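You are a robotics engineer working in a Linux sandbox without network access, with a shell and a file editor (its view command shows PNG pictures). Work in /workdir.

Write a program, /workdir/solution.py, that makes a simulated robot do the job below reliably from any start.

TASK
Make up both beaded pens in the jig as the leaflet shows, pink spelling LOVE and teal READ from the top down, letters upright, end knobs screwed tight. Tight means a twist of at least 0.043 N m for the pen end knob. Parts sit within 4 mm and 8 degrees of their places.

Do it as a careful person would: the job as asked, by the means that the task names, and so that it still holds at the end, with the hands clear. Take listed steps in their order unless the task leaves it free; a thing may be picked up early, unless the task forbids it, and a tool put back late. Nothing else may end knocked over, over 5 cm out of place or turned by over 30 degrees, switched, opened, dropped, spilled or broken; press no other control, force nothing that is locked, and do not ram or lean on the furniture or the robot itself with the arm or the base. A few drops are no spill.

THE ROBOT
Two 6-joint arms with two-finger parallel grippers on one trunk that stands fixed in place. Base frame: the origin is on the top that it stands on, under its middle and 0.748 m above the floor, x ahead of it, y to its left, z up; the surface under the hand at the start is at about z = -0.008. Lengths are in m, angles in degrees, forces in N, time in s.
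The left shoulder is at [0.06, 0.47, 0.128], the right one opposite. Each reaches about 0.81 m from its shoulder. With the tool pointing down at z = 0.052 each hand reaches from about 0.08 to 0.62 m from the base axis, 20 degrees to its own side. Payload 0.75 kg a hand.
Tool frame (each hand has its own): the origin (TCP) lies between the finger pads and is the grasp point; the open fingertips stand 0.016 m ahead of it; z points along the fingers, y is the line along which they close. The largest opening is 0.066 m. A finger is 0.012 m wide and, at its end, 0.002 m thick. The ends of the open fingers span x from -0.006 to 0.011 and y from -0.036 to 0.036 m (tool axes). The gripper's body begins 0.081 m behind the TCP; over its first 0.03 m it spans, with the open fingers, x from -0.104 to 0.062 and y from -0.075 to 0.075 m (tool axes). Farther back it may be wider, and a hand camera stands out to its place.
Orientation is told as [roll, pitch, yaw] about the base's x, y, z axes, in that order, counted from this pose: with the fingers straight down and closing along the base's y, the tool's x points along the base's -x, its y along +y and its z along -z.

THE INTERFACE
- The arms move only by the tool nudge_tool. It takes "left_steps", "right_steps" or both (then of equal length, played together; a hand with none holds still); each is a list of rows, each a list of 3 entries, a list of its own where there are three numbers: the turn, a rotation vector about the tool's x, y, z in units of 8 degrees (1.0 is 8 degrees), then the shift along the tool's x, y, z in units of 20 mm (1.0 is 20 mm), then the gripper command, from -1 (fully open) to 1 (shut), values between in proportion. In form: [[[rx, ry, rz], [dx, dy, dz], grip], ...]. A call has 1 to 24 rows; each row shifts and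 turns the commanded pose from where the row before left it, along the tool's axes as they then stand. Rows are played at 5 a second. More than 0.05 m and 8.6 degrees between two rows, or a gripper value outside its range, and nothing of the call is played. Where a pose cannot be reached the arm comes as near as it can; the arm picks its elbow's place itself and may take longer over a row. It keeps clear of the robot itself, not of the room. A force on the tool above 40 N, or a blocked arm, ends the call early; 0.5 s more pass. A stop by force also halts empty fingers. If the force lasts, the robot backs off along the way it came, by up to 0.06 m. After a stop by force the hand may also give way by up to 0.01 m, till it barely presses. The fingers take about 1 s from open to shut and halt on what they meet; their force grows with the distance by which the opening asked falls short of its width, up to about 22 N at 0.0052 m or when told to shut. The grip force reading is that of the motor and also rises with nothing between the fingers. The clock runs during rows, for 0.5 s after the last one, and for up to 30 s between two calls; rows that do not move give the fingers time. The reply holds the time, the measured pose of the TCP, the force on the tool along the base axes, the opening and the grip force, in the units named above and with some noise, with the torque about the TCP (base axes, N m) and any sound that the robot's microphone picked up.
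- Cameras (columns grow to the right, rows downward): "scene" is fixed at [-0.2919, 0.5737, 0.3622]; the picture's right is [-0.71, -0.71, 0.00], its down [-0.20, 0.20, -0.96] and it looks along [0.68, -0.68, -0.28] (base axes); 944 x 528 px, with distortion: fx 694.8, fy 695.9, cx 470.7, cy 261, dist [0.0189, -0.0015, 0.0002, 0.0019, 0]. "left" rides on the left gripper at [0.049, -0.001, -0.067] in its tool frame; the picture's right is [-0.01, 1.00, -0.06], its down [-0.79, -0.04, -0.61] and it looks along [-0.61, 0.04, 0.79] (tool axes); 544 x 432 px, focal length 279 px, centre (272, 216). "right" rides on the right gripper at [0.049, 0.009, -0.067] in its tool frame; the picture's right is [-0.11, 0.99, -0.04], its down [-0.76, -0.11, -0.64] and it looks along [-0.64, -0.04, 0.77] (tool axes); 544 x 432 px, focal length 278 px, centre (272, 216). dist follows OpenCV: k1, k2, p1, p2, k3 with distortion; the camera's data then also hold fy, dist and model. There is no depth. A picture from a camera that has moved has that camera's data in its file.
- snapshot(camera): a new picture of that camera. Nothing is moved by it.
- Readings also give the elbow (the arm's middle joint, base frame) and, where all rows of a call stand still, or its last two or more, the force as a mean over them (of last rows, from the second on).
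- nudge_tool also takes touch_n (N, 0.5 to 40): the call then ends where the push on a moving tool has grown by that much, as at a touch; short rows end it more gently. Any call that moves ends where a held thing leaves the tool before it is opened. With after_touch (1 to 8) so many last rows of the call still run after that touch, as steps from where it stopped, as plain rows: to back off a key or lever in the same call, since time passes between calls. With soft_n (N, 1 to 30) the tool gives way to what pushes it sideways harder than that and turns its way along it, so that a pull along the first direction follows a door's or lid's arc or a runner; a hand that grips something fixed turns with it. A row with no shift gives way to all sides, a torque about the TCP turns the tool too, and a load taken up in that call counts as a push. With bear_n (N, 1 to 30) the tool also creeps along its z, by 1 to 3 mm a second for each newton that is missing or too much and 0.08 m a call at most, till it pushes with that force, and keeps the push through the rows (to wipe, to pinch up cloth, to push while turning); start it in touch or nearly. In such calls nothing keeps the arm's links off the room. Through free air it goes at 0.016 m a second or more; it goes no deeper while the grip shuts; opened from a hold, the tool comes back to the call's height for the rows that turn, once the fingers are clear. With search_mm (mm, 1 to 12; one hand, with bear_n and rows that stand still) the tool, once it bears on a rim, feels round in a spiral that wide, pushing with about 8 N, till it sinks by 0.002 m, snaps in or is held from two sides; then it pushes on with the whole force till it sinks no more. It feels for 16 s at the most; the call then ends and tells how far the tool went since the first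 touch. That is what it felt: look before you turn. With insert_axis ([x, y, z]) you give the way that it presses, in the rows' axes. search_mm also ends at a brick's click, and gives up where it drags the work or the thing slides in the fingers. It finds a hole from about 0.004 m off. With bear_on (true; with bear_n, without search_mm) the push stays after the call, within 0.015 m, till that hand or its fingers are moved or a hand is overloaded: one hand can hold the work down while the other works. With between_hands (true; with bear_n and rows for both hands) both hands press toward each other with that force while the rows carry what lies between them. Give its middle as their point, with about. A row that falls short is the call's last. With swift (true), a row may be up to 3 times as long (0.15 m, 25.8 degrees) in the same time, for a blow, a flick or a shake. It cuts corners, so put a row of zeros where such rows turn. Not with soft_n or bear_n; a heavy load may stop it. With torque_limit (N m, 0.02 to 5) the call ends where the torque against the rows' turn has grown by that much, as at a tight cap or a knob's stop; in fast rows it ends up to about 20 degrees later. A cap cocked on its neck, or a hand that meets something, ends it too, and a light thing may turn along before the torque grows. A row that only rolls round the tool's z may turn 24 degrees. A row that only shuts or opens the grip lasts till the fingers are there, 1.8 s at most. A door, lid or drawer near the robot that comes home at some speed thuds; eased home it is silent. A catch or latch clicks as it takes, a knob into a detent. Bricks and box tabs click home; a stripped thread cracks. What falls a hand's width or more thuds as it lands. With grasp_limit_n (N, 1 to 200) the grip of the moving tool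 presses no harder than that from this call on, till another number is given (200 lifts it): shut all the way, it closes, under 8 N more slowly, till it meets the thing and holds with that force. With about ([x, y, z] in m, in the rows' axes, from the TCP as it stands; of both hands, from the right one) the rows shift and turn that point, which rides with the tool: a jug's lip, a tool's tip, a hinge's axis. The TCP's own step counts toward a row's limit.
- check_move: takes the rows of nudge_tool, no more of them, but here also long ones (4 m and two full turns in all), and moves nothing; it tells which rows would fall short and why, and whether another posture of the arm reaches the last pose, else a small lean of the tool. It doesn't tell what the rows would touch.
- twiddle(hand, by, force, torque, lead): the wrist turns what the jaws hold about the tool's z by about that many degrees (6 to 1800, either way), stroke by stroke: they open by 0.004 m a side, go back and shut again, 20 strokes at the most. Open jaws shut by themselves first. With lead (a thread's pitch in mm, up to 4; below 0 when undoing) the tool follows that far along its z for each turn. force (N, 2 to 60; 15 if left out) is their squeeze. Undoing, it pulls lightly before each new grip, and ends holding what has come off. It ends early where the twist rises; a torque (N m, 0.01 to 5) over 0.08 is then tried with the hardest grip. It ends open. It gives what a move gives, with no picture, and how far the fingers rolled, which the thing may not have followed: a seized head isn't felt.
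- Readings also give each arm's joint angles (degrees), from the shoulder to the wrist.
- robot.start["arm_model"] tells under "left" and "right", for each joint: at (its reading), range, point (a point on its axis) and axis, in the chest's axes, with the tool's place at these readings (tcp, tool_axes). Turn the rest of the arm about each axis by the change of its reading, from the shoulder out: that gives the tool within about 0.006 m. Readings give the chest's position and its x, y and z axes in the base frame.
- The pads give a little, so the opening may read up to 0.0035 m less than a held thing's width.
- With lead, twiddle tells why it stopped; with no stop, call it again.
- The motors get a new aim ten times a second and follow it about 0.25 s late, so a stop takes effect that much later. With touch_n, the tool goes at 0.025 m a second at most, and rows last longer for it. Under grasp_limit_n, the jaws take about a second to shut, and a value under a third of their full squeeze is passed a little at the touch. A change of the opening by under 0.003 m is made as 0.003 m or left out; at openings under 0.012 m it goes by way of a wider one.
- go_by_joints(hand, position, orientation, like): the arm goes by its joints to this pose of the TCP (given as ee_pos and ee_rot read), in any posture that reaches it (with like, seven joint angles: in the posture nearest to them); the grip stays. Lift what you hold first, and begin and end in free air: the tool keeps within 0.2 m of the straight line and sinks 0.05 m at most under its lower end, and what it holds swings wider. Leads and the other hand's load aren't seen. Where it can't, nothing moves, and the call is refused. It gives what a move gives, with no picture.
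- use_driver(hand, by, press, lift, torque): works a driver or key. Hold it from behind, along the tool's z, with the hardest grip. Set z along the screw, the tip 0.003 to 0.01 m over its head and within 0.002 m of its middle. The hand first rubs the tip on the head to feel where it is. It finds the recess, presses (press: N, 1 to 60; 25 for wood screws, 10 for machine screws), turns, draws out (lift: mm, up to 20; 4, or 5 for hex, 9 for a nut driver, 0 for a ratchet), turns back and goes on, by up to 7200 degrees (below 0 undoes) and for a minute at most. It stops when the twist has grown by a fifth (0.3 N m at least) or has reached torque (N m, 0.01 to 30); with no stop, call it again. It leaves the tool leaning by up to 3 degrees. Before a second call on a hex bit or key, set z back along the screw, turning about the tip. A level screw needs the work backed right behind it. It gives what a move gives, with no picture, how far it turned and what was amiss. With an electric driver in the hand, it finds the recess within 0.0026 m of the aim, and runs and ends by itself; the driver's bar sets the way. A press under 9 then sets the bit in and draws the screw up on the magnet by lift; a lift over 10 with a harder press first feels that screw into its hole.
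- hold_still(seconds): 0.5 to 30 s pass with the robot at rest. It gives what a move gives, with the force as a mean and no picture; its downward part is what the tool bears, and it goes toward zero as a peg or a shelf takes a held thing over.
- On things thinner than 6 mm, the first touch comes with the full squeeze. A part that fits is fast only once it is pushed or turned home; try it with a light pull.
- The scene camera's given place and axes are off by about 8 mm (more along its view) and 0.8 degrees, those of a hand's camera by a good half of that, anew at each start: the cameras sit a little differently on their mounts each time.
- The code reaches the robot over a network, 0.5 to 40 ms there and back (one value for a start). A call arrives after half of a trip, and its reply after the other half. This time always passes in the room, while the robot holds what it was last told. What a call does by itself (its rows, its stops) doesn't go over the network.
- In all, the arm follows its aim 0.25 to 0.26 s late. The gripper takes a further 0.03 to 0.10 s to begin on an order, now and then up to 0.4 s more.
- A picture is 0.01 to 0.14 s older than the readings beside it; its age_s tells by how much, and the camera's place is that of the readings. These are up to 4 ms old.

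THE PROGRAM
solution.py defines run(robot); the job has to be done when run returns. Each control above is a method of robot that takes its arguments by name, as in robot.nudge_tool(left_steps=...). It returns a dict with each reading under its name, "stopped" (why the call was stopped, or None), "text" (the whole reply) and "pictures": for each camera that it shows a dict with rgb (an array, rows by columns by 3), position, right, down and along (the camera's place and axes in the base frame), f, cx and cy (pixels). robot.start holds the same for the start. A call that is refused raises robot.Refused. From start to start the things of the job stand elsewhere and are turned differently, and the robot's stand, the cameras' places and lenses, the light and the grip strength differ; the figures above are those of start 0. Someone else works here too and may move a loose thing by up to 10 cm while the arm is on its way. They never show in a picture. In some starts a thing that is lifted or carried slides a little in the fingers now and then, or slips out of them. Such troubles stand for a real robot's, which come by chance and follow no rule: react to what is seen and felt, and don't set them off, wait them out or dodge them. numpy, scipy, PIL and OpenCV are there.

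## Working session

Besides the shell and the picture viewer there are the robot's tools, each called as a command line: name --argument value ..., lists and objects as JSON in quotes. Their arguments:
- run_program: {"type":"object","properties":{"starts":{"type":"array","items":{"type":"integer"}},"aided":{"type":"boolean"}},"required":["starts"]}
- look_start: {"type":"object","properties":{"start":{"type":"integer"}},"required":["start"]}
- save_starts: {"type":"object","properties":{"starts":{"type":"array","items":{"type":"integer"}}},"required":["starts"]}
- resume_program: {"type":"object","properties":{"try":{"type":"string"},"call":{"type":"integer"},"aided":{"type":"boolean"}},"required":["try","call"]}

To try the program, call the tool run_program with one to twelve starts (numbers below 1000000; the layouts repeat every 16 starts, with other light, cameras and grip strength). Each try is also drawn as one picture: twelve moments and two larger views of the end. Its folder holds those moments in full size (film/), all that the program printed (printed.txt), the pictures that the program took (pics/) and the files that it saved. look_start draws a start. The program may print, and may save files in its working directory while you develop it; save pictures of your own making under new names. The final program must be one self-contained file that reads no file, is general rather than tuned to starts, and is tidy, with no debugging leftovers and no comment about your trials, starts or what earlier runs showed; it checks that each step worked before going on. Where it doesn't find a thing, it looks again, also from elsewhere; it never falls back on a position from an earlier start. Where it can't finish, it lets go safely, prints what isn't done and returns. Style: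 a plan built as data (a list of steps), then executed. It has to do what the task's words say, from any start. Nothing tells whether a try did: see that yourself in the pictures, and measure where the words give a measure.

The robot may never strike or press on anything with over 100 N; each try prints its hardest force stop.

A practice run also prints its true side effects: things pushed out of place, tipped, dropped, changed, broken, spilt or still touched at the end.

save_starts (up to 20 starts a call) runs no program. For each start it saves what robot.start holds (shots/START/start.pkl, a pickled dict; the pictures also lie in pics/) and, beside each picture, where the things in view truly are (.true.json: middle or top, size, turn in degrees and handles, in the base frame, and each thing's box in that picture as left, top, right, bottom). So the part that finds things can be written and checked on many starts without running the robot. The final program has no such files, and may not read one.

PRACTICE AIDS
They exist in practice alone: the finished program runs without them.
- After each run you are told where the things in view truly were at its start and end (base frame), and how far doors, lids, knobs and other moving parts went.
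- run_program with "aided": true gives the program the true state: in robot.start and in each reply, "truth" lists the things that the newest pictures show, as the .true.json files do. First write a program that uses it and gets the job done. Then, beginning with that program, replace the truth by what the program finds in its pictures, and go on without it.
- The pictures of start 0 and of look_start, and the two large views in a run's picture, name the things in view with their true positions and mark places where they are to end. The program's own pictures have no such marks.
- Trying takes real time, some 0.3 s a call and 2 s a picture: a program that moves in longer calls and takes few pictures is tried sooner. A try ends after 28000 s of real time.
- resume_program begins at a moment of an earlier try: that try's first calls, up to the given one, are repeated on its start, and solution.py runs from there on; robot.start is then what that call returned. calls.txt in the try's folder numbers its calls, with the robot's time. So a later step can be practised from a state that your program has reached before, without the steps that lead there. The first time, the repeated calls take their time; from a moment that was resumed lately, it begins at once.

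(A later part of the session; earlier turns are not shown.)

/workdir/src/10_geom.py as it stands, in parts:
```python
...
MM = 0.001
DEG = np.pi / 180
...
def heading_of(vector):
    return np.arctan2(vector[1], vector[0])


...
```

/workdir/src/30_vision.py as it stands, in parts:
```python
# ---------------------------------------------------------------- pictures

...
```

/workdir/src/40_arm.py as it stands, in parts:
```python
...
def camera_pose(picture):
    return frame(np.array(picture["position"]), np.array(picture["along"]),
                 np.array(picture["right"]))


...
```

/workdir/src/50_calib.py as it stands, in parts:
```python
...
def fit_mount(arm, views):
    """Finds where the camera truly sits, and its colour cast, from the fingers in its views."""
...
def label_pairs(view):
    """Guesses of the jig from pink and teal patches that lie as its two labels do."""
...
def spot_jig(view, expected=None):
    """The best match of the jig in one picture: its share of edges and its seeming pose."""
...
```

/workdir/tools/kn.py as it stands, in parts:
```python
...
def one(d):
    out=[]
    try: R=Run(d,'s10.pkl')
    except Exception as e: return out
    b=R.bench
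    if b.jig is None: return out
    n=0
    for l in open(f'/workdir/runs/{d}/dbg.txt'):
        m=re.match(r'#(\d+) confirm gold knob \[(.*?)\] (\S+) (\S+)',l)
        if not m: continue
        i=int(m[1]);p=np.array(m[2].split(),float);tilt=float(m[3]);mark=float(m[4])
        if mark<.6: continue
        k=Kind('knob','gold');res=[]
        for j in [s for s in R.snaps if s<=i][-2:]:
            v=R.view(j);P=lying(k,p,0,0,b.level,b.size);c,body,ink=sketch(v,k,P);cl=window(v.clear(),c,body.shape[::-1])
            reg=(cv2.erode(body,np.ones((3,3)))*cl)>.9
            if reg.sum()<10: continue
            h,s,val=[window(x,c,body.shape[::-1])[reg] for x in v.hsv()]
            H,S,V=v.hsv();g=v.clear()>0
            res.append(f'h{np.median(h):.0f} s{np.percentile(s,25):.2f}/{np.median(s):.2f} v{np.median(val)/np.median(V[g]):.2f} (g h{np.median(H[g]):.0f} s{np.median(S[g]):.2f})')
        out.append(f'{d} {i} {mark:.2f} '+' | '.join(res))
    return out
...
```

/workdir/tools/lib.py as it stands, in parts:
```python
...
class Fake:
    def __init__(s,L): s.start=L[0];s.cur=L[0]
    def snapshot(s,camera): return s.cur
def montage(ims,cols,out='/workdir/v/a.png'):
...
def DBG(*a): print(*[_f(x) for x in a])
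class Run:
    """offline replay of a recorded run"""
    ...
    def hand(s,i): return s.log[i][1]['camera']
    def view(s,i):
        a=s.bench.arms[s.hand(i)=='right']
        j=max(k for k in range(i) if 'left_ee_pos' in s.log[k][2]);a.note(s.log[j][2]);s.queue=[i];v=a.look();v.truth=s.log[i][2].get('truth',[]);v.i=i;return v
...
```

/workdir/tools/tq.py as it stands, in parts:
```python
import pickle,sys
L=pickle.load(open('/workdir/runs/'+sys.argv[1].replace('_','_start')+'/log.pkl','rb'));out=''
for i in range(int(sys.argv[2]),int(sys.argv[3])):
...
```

run_program --starts '[26,21,29,31,17,20,23,27]' --aided true

```text
start 26: the program ran to its end; ended at 2194 s after 1723 calls; force stops 0; side effects: none; picture: runs/035_start26/film.png
truly, at the start (base frame, m): pink pen barrel middle [0.15, -0.043, 0.01], turned 103.0 degrees; white letter bead middle [0.193, -0.187, 0.0], turned -179.0 degrees; purple letter bead middle [0.273, -0.125, 0.0], turned 30.0 degrees; orange letter bead middle [0.201, -0.257, 0.0], turned -88.0 degrees; red letter bead middle [0.329, -0.299, 0.0], turned 61.0 degrees; teal pen barrel middle [0.195, -0.028, 0.01], turned 103.0 degrees; green letter bead middle [0.493, -0.329, 0.0], turned -106.0 degrees; yellow letter bead middle [0.36, -0.41, 0.0], turned -11.0 degrees; white letter bead middle [0.286, -0.214, 0.0], turned -168.0 degrees; blue letter bead middle [0.432, -0.079, 0.0], turned 75.0 degrees; pen end knob middle [0.496, -0.146, 0.001], turned -110.0 degrees; pen end knob middle [0.365, 0.142, 0.001], turned 26.0 degrees; leaflet middle [0.555, 0.557, 0.116], turned -83.0 degrees; heart type block middle [0.337, 0.44, 0.004], turned -80.0 degrees; letter r type block middle [0.392, 0.395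, 0.005], turned -133.0 degrees; letter e type block middle [0.387, 0.338, 0.004], turned -98.0 degrees
truly, at the end (base frame, m): pink pen barrel middle [0.363, -0.16, 0.08], turned -24.0 degrees; white letter bead middle [0.362, -0.16, 0.096], turned 5.0 degrees; purple letter bead middle [0.362, -0.16, 0.111], turned 95.0 degrees; orange letter bead middle [0.362, -0.161, 0.125], turned 96.0 degrees; red letter bead middle [0.362, -0.16, 0.139], turned -85.0 degrees; teal pen barrel middle [0.371, -0.238, 0.08], turned 97.0 degrees; green letter bead middle [0.371, -0.238, 0.096], turned 9.0 degrees; yellow letter bead middle [0.371, -0.238, 0.111], turned -171.0 degrees; white letter bead middle [0.371, -0.238, 0.125], turned -171.0 degrees; blue letter bead middle [0.371, -0.238, 0.139], turned -175.0 degrees; pen end knob middle [0.371, -0.238, 0.155], turned -30.0 degrees; pen end knob middle [0.362, -0.16, 0.155], turned 46.0 degrees; type chase middle [0.235, 0.571, 0.002], turned -69.0 degrees; letter i type block middle [0.243, 0.382, 0.004], turned -130.0 degrees; letter x type block middle [0.186, 0.384, 0.004], turned -48.0 degrees; letter s type block middle [0.264, 0.325, 0.004], turned -54.0 degrees

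start 21: the program ran to its end; ended at 1988 s after 1554 calls; force stops 0; side effects: none; picture: runs/035_start21/film.png
truly, at the start (base frame, m): pink pen barrel middle [0.361, 0.118, 0.017], turned 86.0 degrees; white letter bead middle [0.113, -0.248, 0.005], turned -61.0 degrees; purple letter bead middle [0.367, -0.246, 0.005], turned 57.0 degrees; orange letter bead middle [0.423, -0.177, 0.005], turned 6.0 degrees; red letter bead middle [0.345, -0.346, 0.005], turned -6.0 degrees; teal pen barrel middle [0.412, 0.119, 0.017], turned 86.0 degrees; green letter bead middle [0.172, -0.158, 0.005], turned 35.0 degrees; yellow letter bead middle [0.276, -0.418, 0.005], turned -106.0 degrees; white letter bead middle [0.291, -0.11, 0.005], turned 36.0 degrees; blue letter bead middle [0.219, -0.025, 0.005], turned 100.0 degrees; pen end knob middle [0.258, -0.166, 0.006], turned -108.0 degrees; pen end knob middle [0.213, 0.088, 0.006], turned -140.0 degrees; pen rest middle [0.388, 0.143, 0.006], turned -89.0 degrees; flower type block middle [0.306, 0.327, 0.009], turned -53.0 degrees; letter b type block middle [0.373, 0.334, 0.009], turned -68.0 degrees; leaflet middle [0.581, -0.235, 0.137], turned -100.0 degrees
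truly, at the end (base frame, m): pink pen barrel middle [0.358, -0.074, 0.091], turned -26.0 degrees; white letter bead middle [0.358, -0.074, 0.109], turned 88.0 degrees; purple letter bead middle [0.358, -0.073, 0.124], turned -1.0 degrees; orange letter bead middle [0.358, -0.073, 0.139], turned 89.0 degrees; red letter bead middle [0.358, -0.073, 0.154], turned 0.0 degrees; teal pen barrel middle [0.361, -0.159, 0.091], turned -28.0 degrees; green letter bead middle [0.362, -0.159, 0.109], turned 0.0 degrees; yellow letter bead middle [0.362, -0.159, 0.124], turned 90.0 degrees; white letter bead middle [0.363, -0.159, 0.139], turned 180.0 degrees; blue letter bead middle [0.363, -0.159, 0.154], turned 179.0 degrees; pen end knob middle [0.358, -0.074, 0.171], turned -154.0 degrees; pen end knob middle [0.363, -0.159, 0.171], turned 141.0 degrees; letter x type block middle [0.238, 0.484, 0.009], turned -26.0 degrees; letter i type block middle [0.29, 0.461, 0.009], turned -40.0 degrees; letter l type block middle [0.227, 0.403, 0.01], turned -74.0 degrees; letter s type block middle [0.305, 0.4, 0.01], turned -107.0 degrees
free the orange O bead (pink pen): the orange O bead is no longer where it was
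thread the purple V bead (pink pen): stopped in row 5 (right hand): the held thing left the tool; the commanded pose is now the measured one

start 29: the program ran to its end; ended at 5263 s after 4308 calls; force stops 0; side effects: none; picture: runs/035_start29/film.png
truly, at the start (base frame, m): pink pen barrel middle [0.201, 0.147, 0.012], turned 97.0 degrees; white letter bead middle [0.363, -0.142, 0.002], turned 60.0 degrees; purple letter bead middle [0.47, -0.171, 0.002], turned -62.0 degrees; orange letter bead middle [0.298, -0.247, 0.002], turned 147.0 degrees; red letter bead middle [0.418, -0.162, 0.002], turned -22.0 degrees; teal pen barrel middle [0.25, 0.153, 0.012], turned 97.0 degrees; green letter bead middle [0.432, -0.049, 0.002], turned -65.0 degrees; yellow letter bead middle [0.382, -0.207, 0.002], turned -74.0 degrees; white letter bead middle [0.178, 0.04, 0.002], turned 77.0 degrees; blue letter bead middle [0.112, -0.208, 0.002], turned 42.0 degrees; pen end knob middle [0.345, 0.15, 0.003], turned -44.0 degrees; pen end knob middle [0.369, 0.328, 0.003], turned -5.0 degrees; pen rest middle [0.22, 0.177, 0.002], turned -85.0 degrees; leaflet middle [0.614, -0.06, 0.127], turned -91.0 degrees; flower type block middle [0.279, 0.406, 0.006], turned -113.0 degrees; letter b type block middle [0.37, 0.426, 0.006], turned -79.0 degrees
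truly, at the end (base frame, m): pink pen barrel middle [0.353, 0.019, 0.086], turned -92.0 degrees; white letter bead middle [0.353, 0.019, 0.104], turned 175.0 degrees; purple letter bead middle [0.353, 0.018, 0.119], turned -93.0 degrees; orange letter bead middle [0.353, 0.018, 0.134], turned -4.0 degrees; red letter bead middle [0.353, 0.018, 0.149], turned -93.0 degrees; teal pen barrel middle [0.35, -0.063, 0.086], turned -31.0 degrees; green letter bead middle [0.35, -0.063, 0.104], turned 171.0 degrees; yellow letter bead middle [0.35, -0.063, 0.119], turned -93.0 degrees; white letter bead middle [0.35, -0.063, 0.134], turned 87.0 degrees; blue letter bead middle [0.35, -0.063, 0.149], turned -3.0 degrees; pen end knob middle [0.353, 0.017, 0.166], turned -17.0 degrees; pen end knob middle [0.35, -0.063, 0.166], turned 82.0 degrees; letter l type block middle [0.243, 0.517, 0.007], turned -117.0 degrees; letter i type block middle [0.229, 0.435, 0.005], turned -89.0 degrees; letter x type block middle [0.243, 0.581, 0.006], turned -104.0 degrees; letter s type block middle [0.312, 0.512, 0.007], turned -84.0 degrees
tighten the gold knob (pink pen): it does not get tight
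tighten the gold knob (pink pen): it does not get tight
tighten the gold knob (pink pen): it does not get tight

start 31: the program ran to its end; ended at 2109 s after 1633 calls; force stops 0; side effects: none; picture: runs/035_start31/film.png
truly, at the start (base frame, m): pink pen barrel middle [0.221, 0.121, 0.018], turned -78.0 degrees; white letter bead middle [0.274, -0.041, 0.007], turned -161.0 degrees; purple letter bead middle [0.241, -0.181, 0.007], turned 100.0 degrees; orange letter bead middle [0.434, -0.305, 0.007], turned 73.0 degrees; red letter bead middle [0.364, -0.329, 0.007], turned 2.0 degrees; teal pen barrel middle [0.268, 0.12, 0.018], turned -78.0 degrees; green letter bead middle [0.156, -0.146, 0.007], turned -106.0 degrees; yellow letter bead middle [0.127, 0.073, 0.007], turned 168.0 degrees; white letter bead middle [0.467, -0.124, 0.007], turned 93.0 degrees; blue letter bead middle [0.321, -0.12, 0.007], turned 82.0 degrees; pen end knob middle [0.473, 0.204, 0.008], turned -73.0 degrees; pen end knob middle [0.404, 0.347, 0.008], turned -60.0 degrees; pen rest middle [0.245, 0.138, 0.007], turned -91.0 degrees; leaflet middle [0.606, -0.008, 0.131], turned -91.0 degrees
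truly, at the end (base frame, m): pink pen barrel middle [0.352, 0.027, 0.096], turned -94.0 degrees; white letter bead middle [0.351, 0.028, 0.115], turned 179.0 degrees; purple letter bead middle [0.352, 0.027, 0.131], turned 89.0 degrees; orange letter bead middle [0.352, 0.027, 0.147], turned 180.0 degrees; red letter bead middle [0.352, 0.027, 0.163], turned 180.0 degrees; teal pen barrel middle [0.353, -0.062, 0.096], turned -32.0 degrees; green letter bead middle [0.354, -0.061, 0.115], turned -1.0 degrees; yellow letter bead middle [0.353, -0.061, 0.131], turned 89.0 degrees; white letter bead middle [0.353, -0.061, 0.147], turned 179.0 degrees; blue letter bead middle [0.353, -0.061, 0.163], turned 89.0 degrees; pen end knob middle [0.353, -0.062, 0.181], turned 103.0 degrees; pen end knob middle [0.352, 0.027, 0.181], turned 177.0 degrees; letter l type block middle [0.224, 0.514, 0.011], turned -98.0 degrees; letter i type block middle [0.228, 0.447, 0.011], turned -86.0 degrees; letter x type block middle [0.209, 0.569, 0.01], turned -90.0 degrees; letter s type block middle [0.298, 0.501, 0.01], turned -123.0 degrees

start 17: the program ran to its end; ended at 2028 s after 1541 calls; force stops 0; side effects: none; picture: runs/035_start17/film.png
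truly, at the start (base frame, m): pink pen barrel middle [0.288, -0.1, 0.015], turned -68.0 degrees; white letter bead middle [0.243, -0.509, 0.005], turned 44.0 degrees; purple letter bead middle [0.298, -0.205, 0.005], turned 1.0 degrees; orange letter bead middle [0.276, -0.361, 0.005], turned -5.0 degrees; red letter bead middle [0.281, -0.405, 0.005], turned -97.0 degrees; teal pen barrel middle [0.336, -0.082, 0.015], turned -68.0 degrees; yellow letter bead middle [0.234, -0.446, 0.005], turned 175.0 degrees; white letter bead middle [0.459, -0.326, 0.005], turned -61.0 degrees; blue letter bead middle [0.208, -0.325, 0.005], turned -102.0 degrees; pen end knob middle [0.44, -0.464, 0.006], turned -42.0 degrees; pen end knob middle [0.428, -0.193, 0.006], turned 107.0 degrees; leaflet middle [0.563, 0.397, 0.126], turned -86.0 degrees; side stick middle [0.31, 0.586, 0.007], turned 4.0 degrees; type chase middle [0.251, 0.41, 0.006], turned -142.0 degrees; leaflet middle [0.601, -0.313, 0.126], turned -84.0 degrees; spacing bar middle [0.264, 0.584, 0.005], turned -85.0 degrees
truly, at the end (base frame, m): pink pen barrel middle [0.342, -0.305, 0.092], turned -29.0 degrees; white letter bead middle [0.343, -0.305, 0.11], turned -178.0 degrees; purple letter bead middle [0.343, -0.305, 0.126], turned 2.0 degrees; orange letter bead middle [0.343, -0.306, 0.141], turned 2.0 degrees; red letter bead middle [0.343, -0.306, 0.157], turned -88.0 degrees; teal pen barrel middle [0.346, -0.391, 0.092], turned 93.0 degrees; green letter bead middle [0.347, -0.391, 0.11], turned -179.0 degrees; yellow letter bead middle [0.346, -0.391, 0.126], turned -89.0 degrees; white letter bead middle [0.346, -0.391, 0.141], turned -88.0 degrees; blue letter bead middle [0.346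, -0.391, 0.157], turned 91.0 degrees; pen end knob middle [0.346, -0.391, 0.174], turned 175.0 degrees; pen end knob middle [0.344, -0.305, 0.174], turned -37.0 degrees; spacing bar middle [0.218, 0.581, 0.005], turned -88.0 degrees; spacing bar middle [0.264, 0.584, 0.005], turned -85.0 degrees; spacing bar middle [0.172, 0.578, 0.005], turned -84.0 degrees; type chase middle [0.251, 0.41, 0.006], turned -142.0 degrees
seat the teal barrel (teal pen): it does not go into its socket
thread the yellow A bead (teal pen): stopped in row 12 (right hand): the held thing left the tool; the commanded pose is now the measured one

start 20: the program ran to its end; ended at 2089 s after 1676 calls; force stops 0; side effects: none; picture: runs/035_start20/film.png
truly, at the start (base frame, m): pink pen barrel middle [0.281, 0.126, 0.01], turned 83.0 degrees; white letter bead middle [0.433, -0.151, 0.001], turned -36.0 degrees; purple letter bead middle [0.462, -0.226, 0.001], turned -148.0 degrees; orange letter bead middle [0.424, -0.198, 0.001], turned -47.0 degrees; red letter bead middle [0.457, -0.09, 0.001], turned -52.0 degrees; teal pen barrel middle [0.325, 0.117, 0.011], turned -98.0 degrees; green letter bead middle [0.408, -0.288, 0.001], turned 65.0 degrees; yellow letter bead middle [0.278, -0.012, 0.001], turned 68.0 degrees; white letter bead middle [0.471, -0.128, 0.001], turned -130.0 degrees; blue letter bead middle [0.302, -0.092, 0.001], turned -114.0 degrees; pen end knob middle [0.42, -0.116, 0.002], turned -136.0 degrees; pen end knob middle [0.527, 0.114, 0.002], turned 34.0 degrees; pen rest middle [0.305, 0.126, 0.001], turned -97.0 degrees; flower type block middle [0.362, 0.283, 0.005], turned -48.0 degrees; leaflet middle [0.61, -0.166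, 0.121], turned -97.0 degrees; letter i type block middle [0.296, 0.347, 0.006], turned -125.0 degrees
truly, at the end (base frame, m): pink pen barrel middle [0.36, -0.09, 0.081], turned -96.0 degrees; white letter bead middle [0.36, -0.091, 0.098], turned 172.0 degrees; purple letter bead middle [0.36, -0.091, 0.113], turned 173.0 degrees; orange letter bead middle [0.36, -0.091, 0.127], turned -9.0 degrees; red letter bead middle [0.36, -0.091, 0.142], turned -7.0 degrees; teal pen barrel middle [0.352, -0.169, 0.081], turned -37.0 degrees; green letter bead middle [0.353, -0.169, 0.098], turned 83.0 degrees; yellow letter bead middle [0.353, -0.168, 0.113], turned 83.0 degrees; white letter bead middle [0.353, -0.168, 0.127], turned -96.0 degrees; blue letter bead middle [0.353, -0.168, 0.142], turned -8.0 degrees; pen end knob middle [0.36, -0.092, 0.157], turned -82.0 degrees; pen end knob middle [0.354, -0.168, 0.157], turned -33.0 degrees; letter x type block middle [0.312, 0.474, 0.005], turned -128.0 degrees; letter l type block middle [0.285, 0.416, 0.006], turned -133.0 degrees; letter i type block middle [0.371, 0.457, 0.006], turned -62.0 degrees; letter s type block middle [0.357, 0.403, 0.005], turned -51.0 degrees

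start 23: the program ran to its end; ended at 220 s after 98 calls; force stops 0; side effects: none; picture: runs/035_start23/film.png
truly, at the start (base frame, m): pink pen barrel middle [0.326, 0.183, 0.01], turned 46.0 degrees; white letter bead middle [0.26, 0.07, -0.001], turned 19.0 degrees; purple letter bead middle [0.288, -0.309, -0.001], turned -47.0 degrees; orange letter bead middle [0.251, -0.066, -0.001], turned -14.0 degrees; red letter bead middle [0.356, -0.125, -0.001], turned -40.0 degrees; teal pen barrel middle [0.373, 0.197, 0.01], turned 10.0 degrees; green letter bead middle [0.473, 0.044, -0.001], turned 36.0 degrees; yellow letter bead middle [0.268, -0.176, -0.001], turned -89.0 degrees; white letter bead middle [0.45, -0.133, -0.001], turned -21.0 degrees; blue letter bead middle [0.445, -0.198, -0.001], turned -77.0 degrees; pen end knob middle [0.21, -0.037, 0.0], turned -137.0 degrees; pen end knob middle [0.208, 0.286, 0.0], turned -37.0 degrees; pen rest middle [0.344, 0.205, -0.001], turned -76.0 degrees; leaflet middle [0.612, 0.088, 0.132], turned -82.0 degrees; flower type block middle [0.245, 0.415, 0.003], turned -77.0 degrees; letter i type block middle [0.184, 0.46, 0.002], turned -41.0 degrees
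truly, at the end (base frame, m): pink pen barrel middle [0.326, 0.183, 0.01], turned 46.0 degrees; white letter bead middle [0.26, 0.07, -0.001], turned 19.0 degrees; purple letter bead middle [0.288, -0.309, -0.001], turned -47.0 degrees; orange letter bead middle [0.251, -0.066, -0.001], turned -14.0 degrees; red letter bead middle [0.356, -0.125, -0.001], turned -40.0 degrees; teal pen barrel middle [0.373, 0.197, 0.01], turned 10.0 degrees; green letter bead middle [0.473, 0.044, -0.001], turned 36.0 degrees; white letter bead middle [0.45, -0.133, -0.001], turned -21.0 degrees; blue letter bead middle [0.445, -0.198, -0.001], turned -77.0 degrees; pen end knob middle [0.21, -0.037, 0.0], turned -137.0 degrees; letter s type block middle [0.254, 0.541, 0.003], turned -127.0 degrees; letter l type block middle [0.188, 0.542, 0.003], turned -103.0 degrees; letter i type block middle [0.184, 0.46, 0.002], turned -41.0 degrees; flower type block middle [0.245, 0.415, 0.003], turned -77.0 degrees; letter i type block middle [0.231, 0.596, 0.002], turned -75.0 degrees; letter x type block middle [0.162, 0.595, 0.003], turned -113.0 degrees
Giving up: the views of the jig do not agree.
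Not done: free the white E bead (pink pen)
Not done: free the green D bead (teal pen)
Not done: free the purple V bead (pink pen)
Not done: free the yellow A bead (teal pen)
Not done: free the orange O bead (pink pen)
Not done: free the white E bead (teal pen)
Not done: free the red L bead (pink pen)
Not done: free the blue R bead (teal pen)
Not done: free the gold knob (pink pen)
Not done: free the gold knob (teal pen)
Not done: seat the pink barrel (pink pen)
Not done: seat the teal barrel (teal pen)
Not done: thread the white E bead (pink pen)
Not done: thread the green D bead (teal pen)
Not done: thread the purple V bead (pink pen)
Not done: thread the yellow A bead (teal pen)
Not done: thread the orange O bead (pink pen)
Not done: thread the white E bead (teal pen)
Not done: thread the red L bead (pink pen)
Not done: thread the blue R bead (teal pen)
Not done: start the gold knob (pink pen)
Not done: tighten the gold knob (pink pen)
Not done: start the gold knob (teal pen)
Not done: tighten the gold knob (teal pen)
Not done: square the beads (pink pen)
Not done: square the beads (teal pen)

start 27: the program ran to its end; ended at 2541 s after 1982 calls; force stops 0; side effects: none; picture: runs/035_start27/film.png
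truly, at the start (base frame, m): pink pen barrel middle [0.358, 0.234, 0.011], turned -168.0 degrees; white letter bead middle [0.413, 0.028, 0.0], turned -67.0 degrees; purple letter bead middle [0.399, -0.076, 0.0], turned 27.0 degrees; orange letter bead middle [0.386, -0.004, 0.0], turned -20.0 degrees; red letter bead middle [0.336, -0.252, 0.0], turned 61.0 degrees; teal pen barrel middle [0.406, 0.251, 0.011], turned 151.0 degrees; green letter bead middle [0.25, 0.084, 0.0], turned -129.0 degrees; yellow letter bead middle [0.394, 0.099, 0.0], turned 117.0 degrees; white letter bead middle [0.311, 0.098, 0.0], turned 59.0 degrees; blue letter bead middle [0.351, -0.319, 0.0], turned 56.0 degrees; pen end knob middle [0.442, 0.009, 0.001], turned -62.0 degrees; pen end knob middle [0.088, 0.174, 0.001], turned 137.0 degrees; pen rest middle [0.379, 0.258, 0.001], turned -69.0 degrees; leaflet middle [0.59, 0.016, 0.128], turned -90.0 degrees; flower type block middle [0.278, 0.433, 0.005], turned -119.0 degrees; letter b type block middle [0.34, 0.476, 0.006], turned -76.0 degrees
truly, at the end (base frame, m): pink pen barrel middle [0.343, 0.049, 0.078], turned -88.0 degrees; white letter bead middle [0.343, 0.048, 0.095], turned -91.0 degrees; purple letter bead middle [0.343, 0.048, 0.108], turned -179.0 degrees; orange letter bead middle [0.343, 0.048, 0.122], turned 90.0 degrees; red letter bead middle [0.343, 0.048, 0.136], turned 179.0 degrees; teal pen barrel middle [0.346, -0.027, 0.078], turned -34.0 degrees; green letter bead middle [0.346, -0.027, 0.095], turned -90.0 degrees; yellow letter bead middle [0.346, -0.027, 0.108], turned 89.0 degrees; white letter bead middle [0.346, -0.027, 0.122], turned 89.0 degrees; blue letter bead middle [0.346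, -0.027, 0.136], turned -179.0 degrees; pen end knob middle [0.346, -0.027, 0.152], turned 129.0 degrees; pen end knob middle [0.343, 0.048, 0.152], turned 155.0 degrees; letter i type block middle [0.203, 0.474, 0.006], turned -132.0 degrees; letter l type block middle [0.193, 0.54, 0.004], turned -134.0 degrees; letter s type block middle [0.273, 0.527, 0.004], turned -116.0 degrees; flower type block middle [0.278, 0.433, 0.005], turned -119.0 degrees
```

```bash
cd /workdir; grep -H calib runs/035_*/dbg.txt | cut -c1-200; cat runs/035_start23/dbg.txt | head; grep -n "STEP 2[0-3]\|TROUBLE\|strokes" runs/035_start29/dbg.txt; cat tools/recal.py
```

```text
runs/035_start17/dbg.txt:#75 calib (3 13) 0.812 [0.341 -0.353 -0.002 0.047 1.033] [3.423 3.258 1.382 6.313 0.786]
runs/035_start20/dbg.txt:#86 calib (12 14) 0.834 [0.358 -0.129 -0.005 -0.107 0.961] [2.91 3.235 1.096 5.315 0.541]
runs/035_start21/dbg.txt:#88 calib (11 14) 0.825 [0.354 -0.118 0. 0.012 1.013] [2.906 3.221 1.102 5.336 0.601]
runs/035_start26/dbg.txt:#91 calib (11 16) 0.839 [0.37 -0.198 -0.005 0.105 0.95] [3.021 3.265 1.111 5.344 0.487]
runs/035_start27/dbg.txt:#89 calib (11 12) 0.834 [0.344 0.012 -0.006 0.045 0.927] [2.839 3.197 1.088 5.33 0.824]
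runs/035_start29/dbg.txt:#90 calib (13 12) 0.848 [0.353 -0.021 -0.005 -0.018 1.004] [2.834 3.216 1.093 5.281 0.564]
runs/035_start31/dbg.txt:#93 calib (11 12) 0.836 [0.357 -0.022 0. 0.016 1.063] [2.839 3.229 1.085 5.319 0.864]
131:#732 STEP 20 start the gold knob (pink pen)
143:#804 STEP 21 tighten the gold knob (pink pen)
144:#804   strokes left 22 23
206:#1597 TROUBLE tighten the gold knob (pink pen) it does not get tight
207:#1598   strokes left 22 23
286:#2275 TROUBLE tighten the gold knob (pink pen) it does not get tight
287:#2276   strokes left 22 23
367:#3210 TROUBLE tighten the gold knob (pink pen) it does not get tight
368:#3211   strokes left 22 23
413:#3713 STEP 22 start the gold knob (teal pen)
425:#3785 STEP 23 tighten the gold knob (teal pen)
426:#3785   strokes right 0 47
exec(open('tools/lib.py').read())
res=pickle.load(open('v/fits2.pkl','rb'))
for s in res:
    r=Run(f'011_start{s}');b=r.bench
    for a in b.arms: a.errors=np.zeros(18)
    fit_mount(b.arms[0],[r.view(i) for i in r.snaps[2:4]]);fit_mount(b.arms[1],[r.view(i) for i in r.snaps[4:6]])
    f=fit_arms([(r.view(i),J) for i,J in res[s][1]])
    b.jig,b.level,b.size=jig_pose(f.x),f.x[2],f.x[4]
    r.state.update(arms=[{k:v for k,v in a.__dict__.items() if k not in('robot','reply')} for a in b.arms],jig=b.jig,level=b.level,size=b.size);pickle.dump(r.state,open(r.dir+'/state.pkl','wb'))
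    P=[];T=[];K=[]
    for i,k,t,M in res[s][0]:
        if k!='far': P.append((r.view(i).pose@M)[:3,3]);T.append(t['centre']);K.append(t['name'][0]+k[0])
    P=np.array(P);T=np.array(T);c=(P-P.mean(0))@[1,1j,0];d=(T-T.mean(0))@[1,1j,0];w=np.vdot(c,d);e=c*w/abs(w)-d
    DBG(s,f.share(),f.x[:5],'xy',np.round(abs(e)/MM,1),'z',' '.join(k+'%.1f'%z for k,z in zip(K,(P[:,2]-b.level)/b.size/MM)))cat: runs/035_start23/dbg.txt: No such file or directory
```

```bash
cd /workdir && cat > /tmp/t.py <<'EOF'
exec(open('/workdir/tools/lib.py').read())
R=Run('035_start23');b=R.bench
print([(i,R.hand(i)[0]) for i in R.snaps])
DBG(fit_mount(b.arms[0],[R.view(i) for i in R.snaps[2:4]]),fit_mount(b.arms[1],[R.view(i) for i in R.snaps[4:6]]))
for a in b.arms: DBG(a.balance,(inv(a.told_mount)@a.mount)[:3,3]/MM)
for i in R.snaps[6:]:
    v=R.view(i);s,J=spot_jig(v)
    DBG(i,R.hand(i)[0],len(list(label_pairs(v))),s,*( [J[:3,3],heading_of(J[:,0])/DEG,norm(J[:3,0])] if J is not None else []))
EOF
python /tmp/t.py; sed -n 131,175p runs/035_start29/dbg.txt | cut -c1-200
```

```text
[(1, 'l'), (2, 'r'), (6, 'l'), (8, 'l'), (13, 'r'), (15, 'r'), (18, 'r'), (20, 'r'), (22, 'r'), (24, 'r'), (26, 'r'), (28, 'r'), (31, 'l'), (33, 'l'), (35, 'l'), (37, 'l'), (39, 'l'), (41, 'l'), (43, 'l'), (45, 'l'), (47, 'l'), (49, 'l'), (51, 'l'), (53, 'l'), (56, 'l'), (59, 'l'), (61, 'l'), (63, 'l'), (65, 'l'), (70, 'r'), (72, 'r'), (74, 'r'), (76, 'r'), (78, 'r'), (80, 'r'), (82, 'r'), (85, 'r'), (88, 'r'), (91, 'r'), (95, 'r')]
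0.962 0.976
[0.87 1.018 1.151] [-1.968 -1.555 -1.566]
[0.915 1.001 1.101] [4.488 4.325 -0.876]
18 r 1 0.334 [0.599 -0.054 0.002] 9.669 0.778
20 r 3 0.933 [0.339 0.021 -0.001] 5.919 0.955
22 r 1 0.385 [0.59 -0.061 0.015] 5.825 0.784
24 r 0 0.
26 r 0 0.
28 r 0 0.
31 l 0 0.
33 l 2 0.202 [0.62 -0.009 -0.003] 166.828 1.012
35 l 2 0.878 [0.365 0.031 0.006] 6.647 0.905
37 l 1 0.59 [0.917 0.178 0.01] -18.631 0.884
39 l 0 0.
41 l 0 0.
43 l 2 0.86 [0.347 0.027 0.005] 4.887 0.891
45 l 1 0.889 [0.341 0.064 0.014] 5.055 0.792
47 l 0 0.
49 l 1 0.923 [0.354 0.028 0.006] 4.664 0.909
51 l 1 0.873 [0.347 0.004 0.002] 3.282 0.953
53 l 1 0.849 [0.362 0.015 0.003] 6.305 0.905
56 l 1 0.843 [0.36 0.027 0.006] 6.19 0.912
59 l 1 0.832 [0.359 0.013 0.003] 6.275 0.914
61 l 0 0.
63 l 1 0.885 [0.341 0.015 0.003] 3.998 0.926
65 l 2 0.831 [0.35 0.001 0.001] 3.805 0.983
70 r 1 0.938 [0.345 0.017 -0.001] 5.399 0.944
72 r 1 0.917 [0.343 0.022 0.001] 5.857 0.943
74 r 2 0.89 [0.33 0.013 0.001] 5.17 0.902
76 r 1 0.928 [0.344 0.018 -0.] 5.362 0.945
78 r 1 0.919 [0.346 0.014 -0.001] 5.135 0.943
80 r 1 0.878 [0.35 0.016 -0.] 5.112 0.944
82 r 1 0.854 [0.351 0.023 -0.003] 5.26 0.979
85 r 1 0.873 [0.349 0.022 0.] 5.957 0.958
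88 r 1 0.929 [0.344 0.02 0.] 5.875 0.953
91 r 2 0.9 [0.343 0.024 0.002] 6.144 0.937
95 r 1 0.907 [0.341 0.021 0.001] 5.567 0.918
#732 STEP 20 start the gold knob (pink pen)
#739   examine gold knob 0 [0.346 0.151 0.003] 0.903 0.887 0.898
#739 confirm gold knob [0.346 0.151 0.003] 0.001 0.898
#739   examine yellow A bead 0 [0.345 0.153 0.003] 0.372 0.338 0.375
#739   examine orange O bead 0 [0.344 0.151 0.003] 0.011 0.324 0.228
#739 take gold knob left 0.026 [49.035 17.333 111.602 -0.477 36.592 -18.334] [58.821 26.661 63.313 -4.779 75.153 -5.963] 3.259
#742   close in 0.95 [0.346 0.151 0.003]
#747   close in 0.949 [0.346 0.151 0.003]
#761   watch   14.6 0.945 [2.886 0. 13.935] [-0.364 0.084 0.533] [-0.003 0.901 -0.002]
#768   rod [0.2 0. 0.] 0.574
#797   lower 10.8/0.0/0 7.6/1.3/2 7.7/0.9/1 7.2/1.3/0 2.8/0.6/1 2.8/0.5/2 2.7/0.3/4 2.6/0.3/5 2.7/0.3/5 2.9/0.2/7
#804   check 0.921 True [1.317 -1.126 4.253]
#804 STEP 21 tighten the gold knob (pink pen)
#804   strokes left 22 23
#844   turned 77 -0.022 15.4 [3.3 -4.1 -0.5] [-0.002 0.892 -0.793]
#849   turned 154 0.027 15.4 [-3.9 4.2 -1.2] [0.818 -0.003 1.91]
#859   turned 231 -0.015 15.5 [1.4 -3.1 1.8] [-0.599 0.522 -0.659]
#864   turned 308 0.015 15.5 [-3.5 4. -0.5] [0.745 -0.777 -0.184]
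#886   turned 385 -0.004 14.8 [2.5 -4.1 1.] [-0.423 3.085 -1.717]
#891   turned 462 0.002 14.9 [-1.9 4.2 0.1] [1.266 0.688 -0.07]
#903   turned 539 0.002 15.5 [1.7 -4.1 2.] [0.242 1.436 0.303]
#908   turned 616 0.023 15.5 [-4.2 4. 0.] [1.442 -0.045 0.373]
#926   turned 693 -0.014 15.4 [2.6 -4.8 1.] [-0.159 1.788 -1.431]
#931   turned 770 0.02 15.4 [-3.4 3.4 -0.6] [0.741 0.262 -0.291]
#945   turned 847 -0.004 15. [2.7 -3.7 0.5] [1. 0.243 -1.657]
#950   turned 924 0.023 14.9 [0.1 -0.4 0.3] [1.139 0.636 0.332]
#962   turned 1001 0.007 15.6 [1.5 -2.3 0.8] [0.468 1.415 -0.264]
#967   turned 1078 0.01 15.6 [-4.4 4.2 -0.3] [1.35 -0.477 -0.186]
#979   turned 1155 -0.001 15.1 [1.8 -3.6 0.7] [0.01 2.343 -0.49]
#984   turned 1232 0.021 15.1 [-3.7 4.1 0.] [0.94 -0.074 -0.513]
#994   turned 1309 0.009 15.2 [1.4 0. 1.2] [0.442 2.682 -0.048]
#999   turned 1386 0.012 15.1 [-3.3 4.5 -0.4] [1.637 -2.019 -0.414]
#1013   turned 1463 0.029 15.5 [0.4 -1.8 1.] [0.318 2.078 -1.017]
#1018   turned 1540 0.019 15.5 [-3.9 3.7 -0.8] [0.624 -0.716 0.278]
#1032   turned 1617 0.006 14.9 [-0.5 -1.3 -0.8] [-0.173 0.854 -0.993]
#1037   turned 1694 0.004 14.8 [-4.3 3.9 0.2] [1.95 0.16 0.483]
#1051   turned 1771 0.006 15.4 [1.9 -3.5 1.] [0.86 0.076 -0.702]
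#1064   turned 1848 0.028 15.4 [-4. 4.2 -0.3] [0.965 -0.611 -0.187]
#1078   turned 1925 -0.005 15.4 [1.5 -3.1 0.9] [0.097 1.422 -0.664]
#1083   turned 2002 0.019 15.4 [-3.5 5. 0.3] [1.65 0.133 -0.424]
#1093   turned 2079 -0.011 14.9 [1.3 -2.4 -0.9] [0.346 2.951 -0.724]
#1098   turned 2156 0.018 14.9 [-2.8 4.3 0.2] [-0.216 -0.943 0.268]
#1110   turned 2233 0.001 15.5 [1.5 -3.2 0.8] [0.206 1.187 -0.232]
#1115   turned 2310 0.004 15.4 [-2.8 4.6 0.3] [0.53 -0.105 -0.296]
#1125   turned 2387 -0.018 15.2 [1.5 -3.2 1.4] [-0.101 0.765 0.294]
```

```bash
cd /workdir && cat > tools/kz.py <<'EOF'
# usage: kz.py run from to step -> knob on pens: height over barrel, tilt, yaw
import sys,pickle,numpy as np
d='/workdir/runs/'+sys.argv[1].replace('_','_start');log=pickle.load(open(d+'/log.pkl','rb'));a,b=map(int,sys.argv[2:4]);last=None;out=[]
for i in range(a,min(b,len(log))):
    T=log[i][2].get('truth',[])
    if log[i][0]!='snapshot': continue
    K=[t for t in T if 'knob' in t['name'] and t['centre'][2]>.12]
    tcp=np.array(log[i][2]['pictures'][log[i][1]['camera']]['position'])
    for t in K:
        B=[u for u in T if 'barrel' in u['name'] and np.linalg.norm(np.subtract(u['centre'],t['centre'])[:2])<.02]
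        if len(sys.argv)>4 and not(B and sys.argv[4] in B[0]['name']): continue
        s=f"z{t['foot_top_z'][0]*1000:.1f} t{t['tilt']:.0f} y{t['yaw']:.0f}"
        if s!=last: out.append(f'{i}:{s}')
        last=s
print(' | '.join(out))
EOF
python tools/kz.py 035_29 768 3720 pink | cut -c1-4500; sed -n 368,440p runs/035_start29/dbg.txt | cut -c1-100 | awk 'NR%2==1'
```

```text
768:z179.0 t0 y-46 | 770:z185.0 t1 y-45 | 772:z170.0 t1 y-45 | 776:z168.0 t1 y-45 | 778:z166.0 t1 y-45 | 782:z166.0 t1 y-46 | 784:z168.0 t1 y-46 | 786:z171.0 t2 y-45 | 788:z170.0 t1 y-45 | 798:z162.0 t0 y-45 | 804:z162.0 t1 y-107 | 853:z162.0 t0 y105 | 868:z161.0 t1 y-48 | 895:z161.0 t0 y161 | 912:z161.0 t0 y9 | 935:z161.0 t0 y-143 | 954:z160.0 t1 y68 | 971:z160.0 t1 y-84 | 988:z160.0 t0 y122 | 1003:z159.0 t2 y-27 | 1022:z159.0 t0 y-179 | 1041:z159.0 t1 y28 | 1068:z158.0 t1 y-122 | 1087:z158.0 t0 y84 | 1102:z158.0 t1 y-65 | 1119:z158.0 t1 y144 | 1142:z157.0 t0 y-8 | 1159:z157.0 t0 y-18 | 1182:z157.0 t0 y-22 | 1319:z157.0 t0 y-21 | 1355:z157.0 t1 y-18 | 1376:z157.0 t0 y-22 | 1444:z157.0 t0 y-19 | 1461:z157.0 t0 y-22 | 1654:z157.0 t0 y-21 | 1677:z157.0 t0 y-20 | 1696:z157.0 t0 y-19 | 1716:z157.0 t0 y-22 | 1746:z157.0 t0 y-20 | 1790:z157.0 t0 y-21 | 1812:z157.0 t0 y-20 | 1834:z157.0 t0 y-21 | 1908:z157.0 t0 y-20 | 1932:z157.0 t0 y-22 | 1956:z157.0 t1 y-19 | 1988:z157.0 t0 y-21 | 2008:z157.0 t0 y-22 | 2052:z157.0 t0 y-19 | 2074:z157.0 t0 y-22 | 2114:z157.0 t0 y-23 | 2136:z157.0 t1 y-20 | 2166:z157.0 t0 y-20 | 2188:z157.0 t0 y-21 | 2208:z157.0 t0 y-22 | 2232:z157.0 t1 y-20 | 2256:z157.0 t0 y-20 | 2305:z157.0 t1 y-20 | 2324:z157.0 t0 y-20 | 2356:z157.0 t1 y-20 | 2377:z157.0 t0 y-22 | 2540:z157.0 t0 y-19 | 2561:z157.0 t0 y-22 | 2589:z157.0 t1 y-18 | 2617:z157.0 t0 y-23 | 2649:z157.0 t0 y-21 | 2701:z157.0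 t1 y-20 | 2733:z157.0 t0 y-22 | 2755:z157.0 t1 y-20 | 2777:z157.0 t0 y-21 | 2799:z157.0 t0 y-22 | 2827:z157.0 t0 y-20 | 2850:z157.0 t0 y-22 | 2884:z157.0 t0 y-20 | 2922:z157.0 t0 y-21 | 2981:z157.0 t0 y-22 | 3046:z157.0 t0 y-21 | 3082:z157.0 t0 y-22 | 3106:z157.0 t0 y-20 | 3181:z157.0 t0 y-23 | 3240:z157.0 t0 y-19 | 3294:z157.0 t0 y-22 | 3316:z157.0 t0 y-21 | 3344:z157.0 t0 y-20 | 3366:z157.0 t0 y-22 | 3388:z157.0 t0 y-21 | 3418:z157.0 t0 y-20 | 3442:z157.0 t0 y-21 | 3459:z157.0 t0 y-22 | 3489:z157.0 t1 y-19 | 3514:z157.0 t0 y-22 | 3546:z157.0 t0 y-20 | 3598:z157.0 t0 y-21 | 3630:z157.0 t1 y-20 | 3660:z157.0 t0 y-22 | 3692:z157.0 t1 y-17 | 3717:z157.0 t0 y-22
#3211   strokes left 22 23
#3291   turned 133 0.032 15.4 [1.6 -5.2 1.4] [-0.014 0.347 -0.626]
#3307   turned 238 0.009 15.1 [-2.6 3. -0.6] [-0.351 1.276 -0.051]
#3322   turned 343 0.025 15.4 [1.9 -5.4 0.1] [-1.813 1.833 -1.01]
#3340   turned 441 0.025 14.9 [-4.8 4.7 0.2] [-0.599 -1.164 0.358]
#3357   turned 546 -0.004 15.2 [-1.6 2.9 -0.2] [-0.03 0.947 -0.703]
#3374   turned 651 0.023 15.4 [1.2 -3.1 2.1] [-0.209 0.219 -1.159]
#3384   turned 749 0.019 14.9 [-4. 4. 0.1] [0.18 -0.131 0.132]
#3409   turned 854 -0.003 15.2 [-3. 1.8 -0.5] [-0.077 0.695 0.152]
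#3428   turned 959 0.026 15.4 [1.7 -4.9 1.1] [-1.156 1.392 -0.951]
#3438   turned 1057 0.026 14.9 [-4.7 4. -0.3] [-0.798 -1.582 -0.172]
#3467   turned 1169 0.019 15.4 [0.8 -3. 1.] [-0.38 0.636 -1.008]
#3485   turned 1267 0.051 14.9 [-4.4 3.7 0.] [-1.599 -2.919 0.266]
#3532   turned 1379 0.025 15.2 [1.1 -4.1 0.8] [-1.362 1.377 -0.54]
#3542   turned 1477 0.022 15. [-5.1 4.9 0.5] [-0.007 -0.538 0.118]
#3559   turned 1582 0.018 15.2 [-2.6 3.5 -0.8] [0.092 0.17 -0.321]
#3576   turned 1687 0.027 15.4 [0.8 -4.1 1.6] [-1.108 1.126 -0.695]
#3594   turned 1785 0.025 14.9 [-3.4 3.7 0.7] [0.164 0.108 -0.104]
#3613   turned 1890 0.001 15.2 [-1.1 3.3 -0.1] [-0.164 1.935 -0.691]
#3638   turned 1995 0.011 15.4 [1.5 -3.4 0.2] [-0.673 0.758 0.066]
#3656   turned 2093 0.029 14.9 [-4.1 3.5 -0.9] [-0.245 0.15 0.182]
#3675   turned 2198 -0.003 15.1 [-1.1 1.2 -2.7] [0.265 1.477 0.506]
#3710   turned 2303 0.068 15.4 [1.6 -1.9 1.3] [0.29 0.171 -0.842]
#3719   examine gold knob 0 [0.37 0.328 0.003] 0.896 0.866 0.887
#3719   examine yellow A bead 0 [0.37 0.33 0.002] 0.408 0.331 0.383
#3719 take gold knob left 0.026 [8.204 20.013 114.717 29.447 65.624 -135.915] [63.775 27.733 67.47 -
#3727   close in 0.891 [0.37 0.328 0.003]
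#3751   rod [0.1 0.3 0.2] 0.573
#3785   check 0.943 True [1.07 -1.07 3.738]
#3785   strokes right 0 47
#3831   turned 168 0.011 15.1 [1.7 2.3 0.7] [0.68 0.79 0.873]
#3849   turned 322 0.033 15. [1. 1.2 0.4] [0.102 0.051 0.021]
#3873   turned 490 0.01 15. [3.2 5.2 2.7] [-0.265 -0.415 0.281]
#3883   turned 644 0.028 14.9 [2.6 3.4 2.7] [0.286 -0.076 -0.14]
#3901   turned 812 0.021 15.2 [1.1 1.6 0.5] [-0.881 -0.892 -0.302]
#3911   turned 966 0.019 15. [0.5 1.8 -0.7] [0.119 0.201 -0.637]
#3927   turned 1134 0.029 15.1 [3.7 5.3 2.4] [-0.157 0.106 -0.534]
```

```bash
cd /workdir && grep -n "torque_limit\|twiddle" exp/*.py old/src_028/*.py old/src_030/*.py | cut -c1-260; cat tools/tq.py; for d in runs/0[12]*; do if grep -qs "STOP\|twiddle" $d/printed.txt $d/dbg.txt; then echo $d; grep -hs "torque\|twist" $d/printed.txt $d/dbg.txt | head -3 | cut -c1-250; fi; done
```

```text
exp/e11.py:23:            r=robot.nudge_tool(right_steps=[[[0,0,.5],[0,0,0],1]]*6,torque_limit=tl);a.note(r);DBG(tl,r['right_wrist_torque'][2])
exp/e7.py:20:        r=robot.twiddle(hand=a.hand,by=360,lead=.7,torque=.06);a.note(r);a.look();DBG([l for l in r['text'].splitlines() if not l.startswith(('left','chest'))]);TT('knob');TT('teal')
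exp/e8.py:14:        r=robot.twiddle(hand=a.hand,by=360,lead=.7,torque=.06);a.note(r);a.look();DBG([l for l in r['text'].splitlines() if not l.startswith(('left','chest'))]);TT('knob');TT('teal')
import pickle,sys
L=pickle.load(open('/workdir/runs/'+sys.argv[1].replace('_','_start')+'/log.pkl','rb'));out=''
for i in range(int(sys.argv[2]),int(sys.argv[3])):
    n,kw,r=L[i]
    if n=='nudge_tool':
        h='left' if 'left_steps' in kw else 'right'
        out+=f"\n#{i} n{len(kw[h+'_steps'])} q6={r[h+'_joint angles'][6]} w={r[h+'_gripper_width']} F={r[h+'_gripper_force']} z={r[h+'_ee_pos'][2]} tq={r[h+'_wrist_torque'][2]} "
    if n=='hold_still' and out: out+=f" {round(100*r[h+'_wrist_torque'][2])}"
print(out)
runs/012_start3
runs/026_start4
    a.send([np.r_[0,0,8*DEG,0,0,0]]*1+[np.zeros(6)]*3);tq.append(a.reply['right_wrist_torque'][2])
runs/027_start4
#119 STOP nudge_tool stopped in row 3 (right hand): the torque grew by the amount asked; the commanded pose is now the measured one
#120 STOP nudge_tool stopped in row 3 (right hand): the torque grew by the amount asked; the commanded pose is now the measured one
#121 STOP nudge_tool stopped in row 3 (right hand): the torque grew by the amount asked; the commanded pose is now the measured one
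runs/028_start1
```

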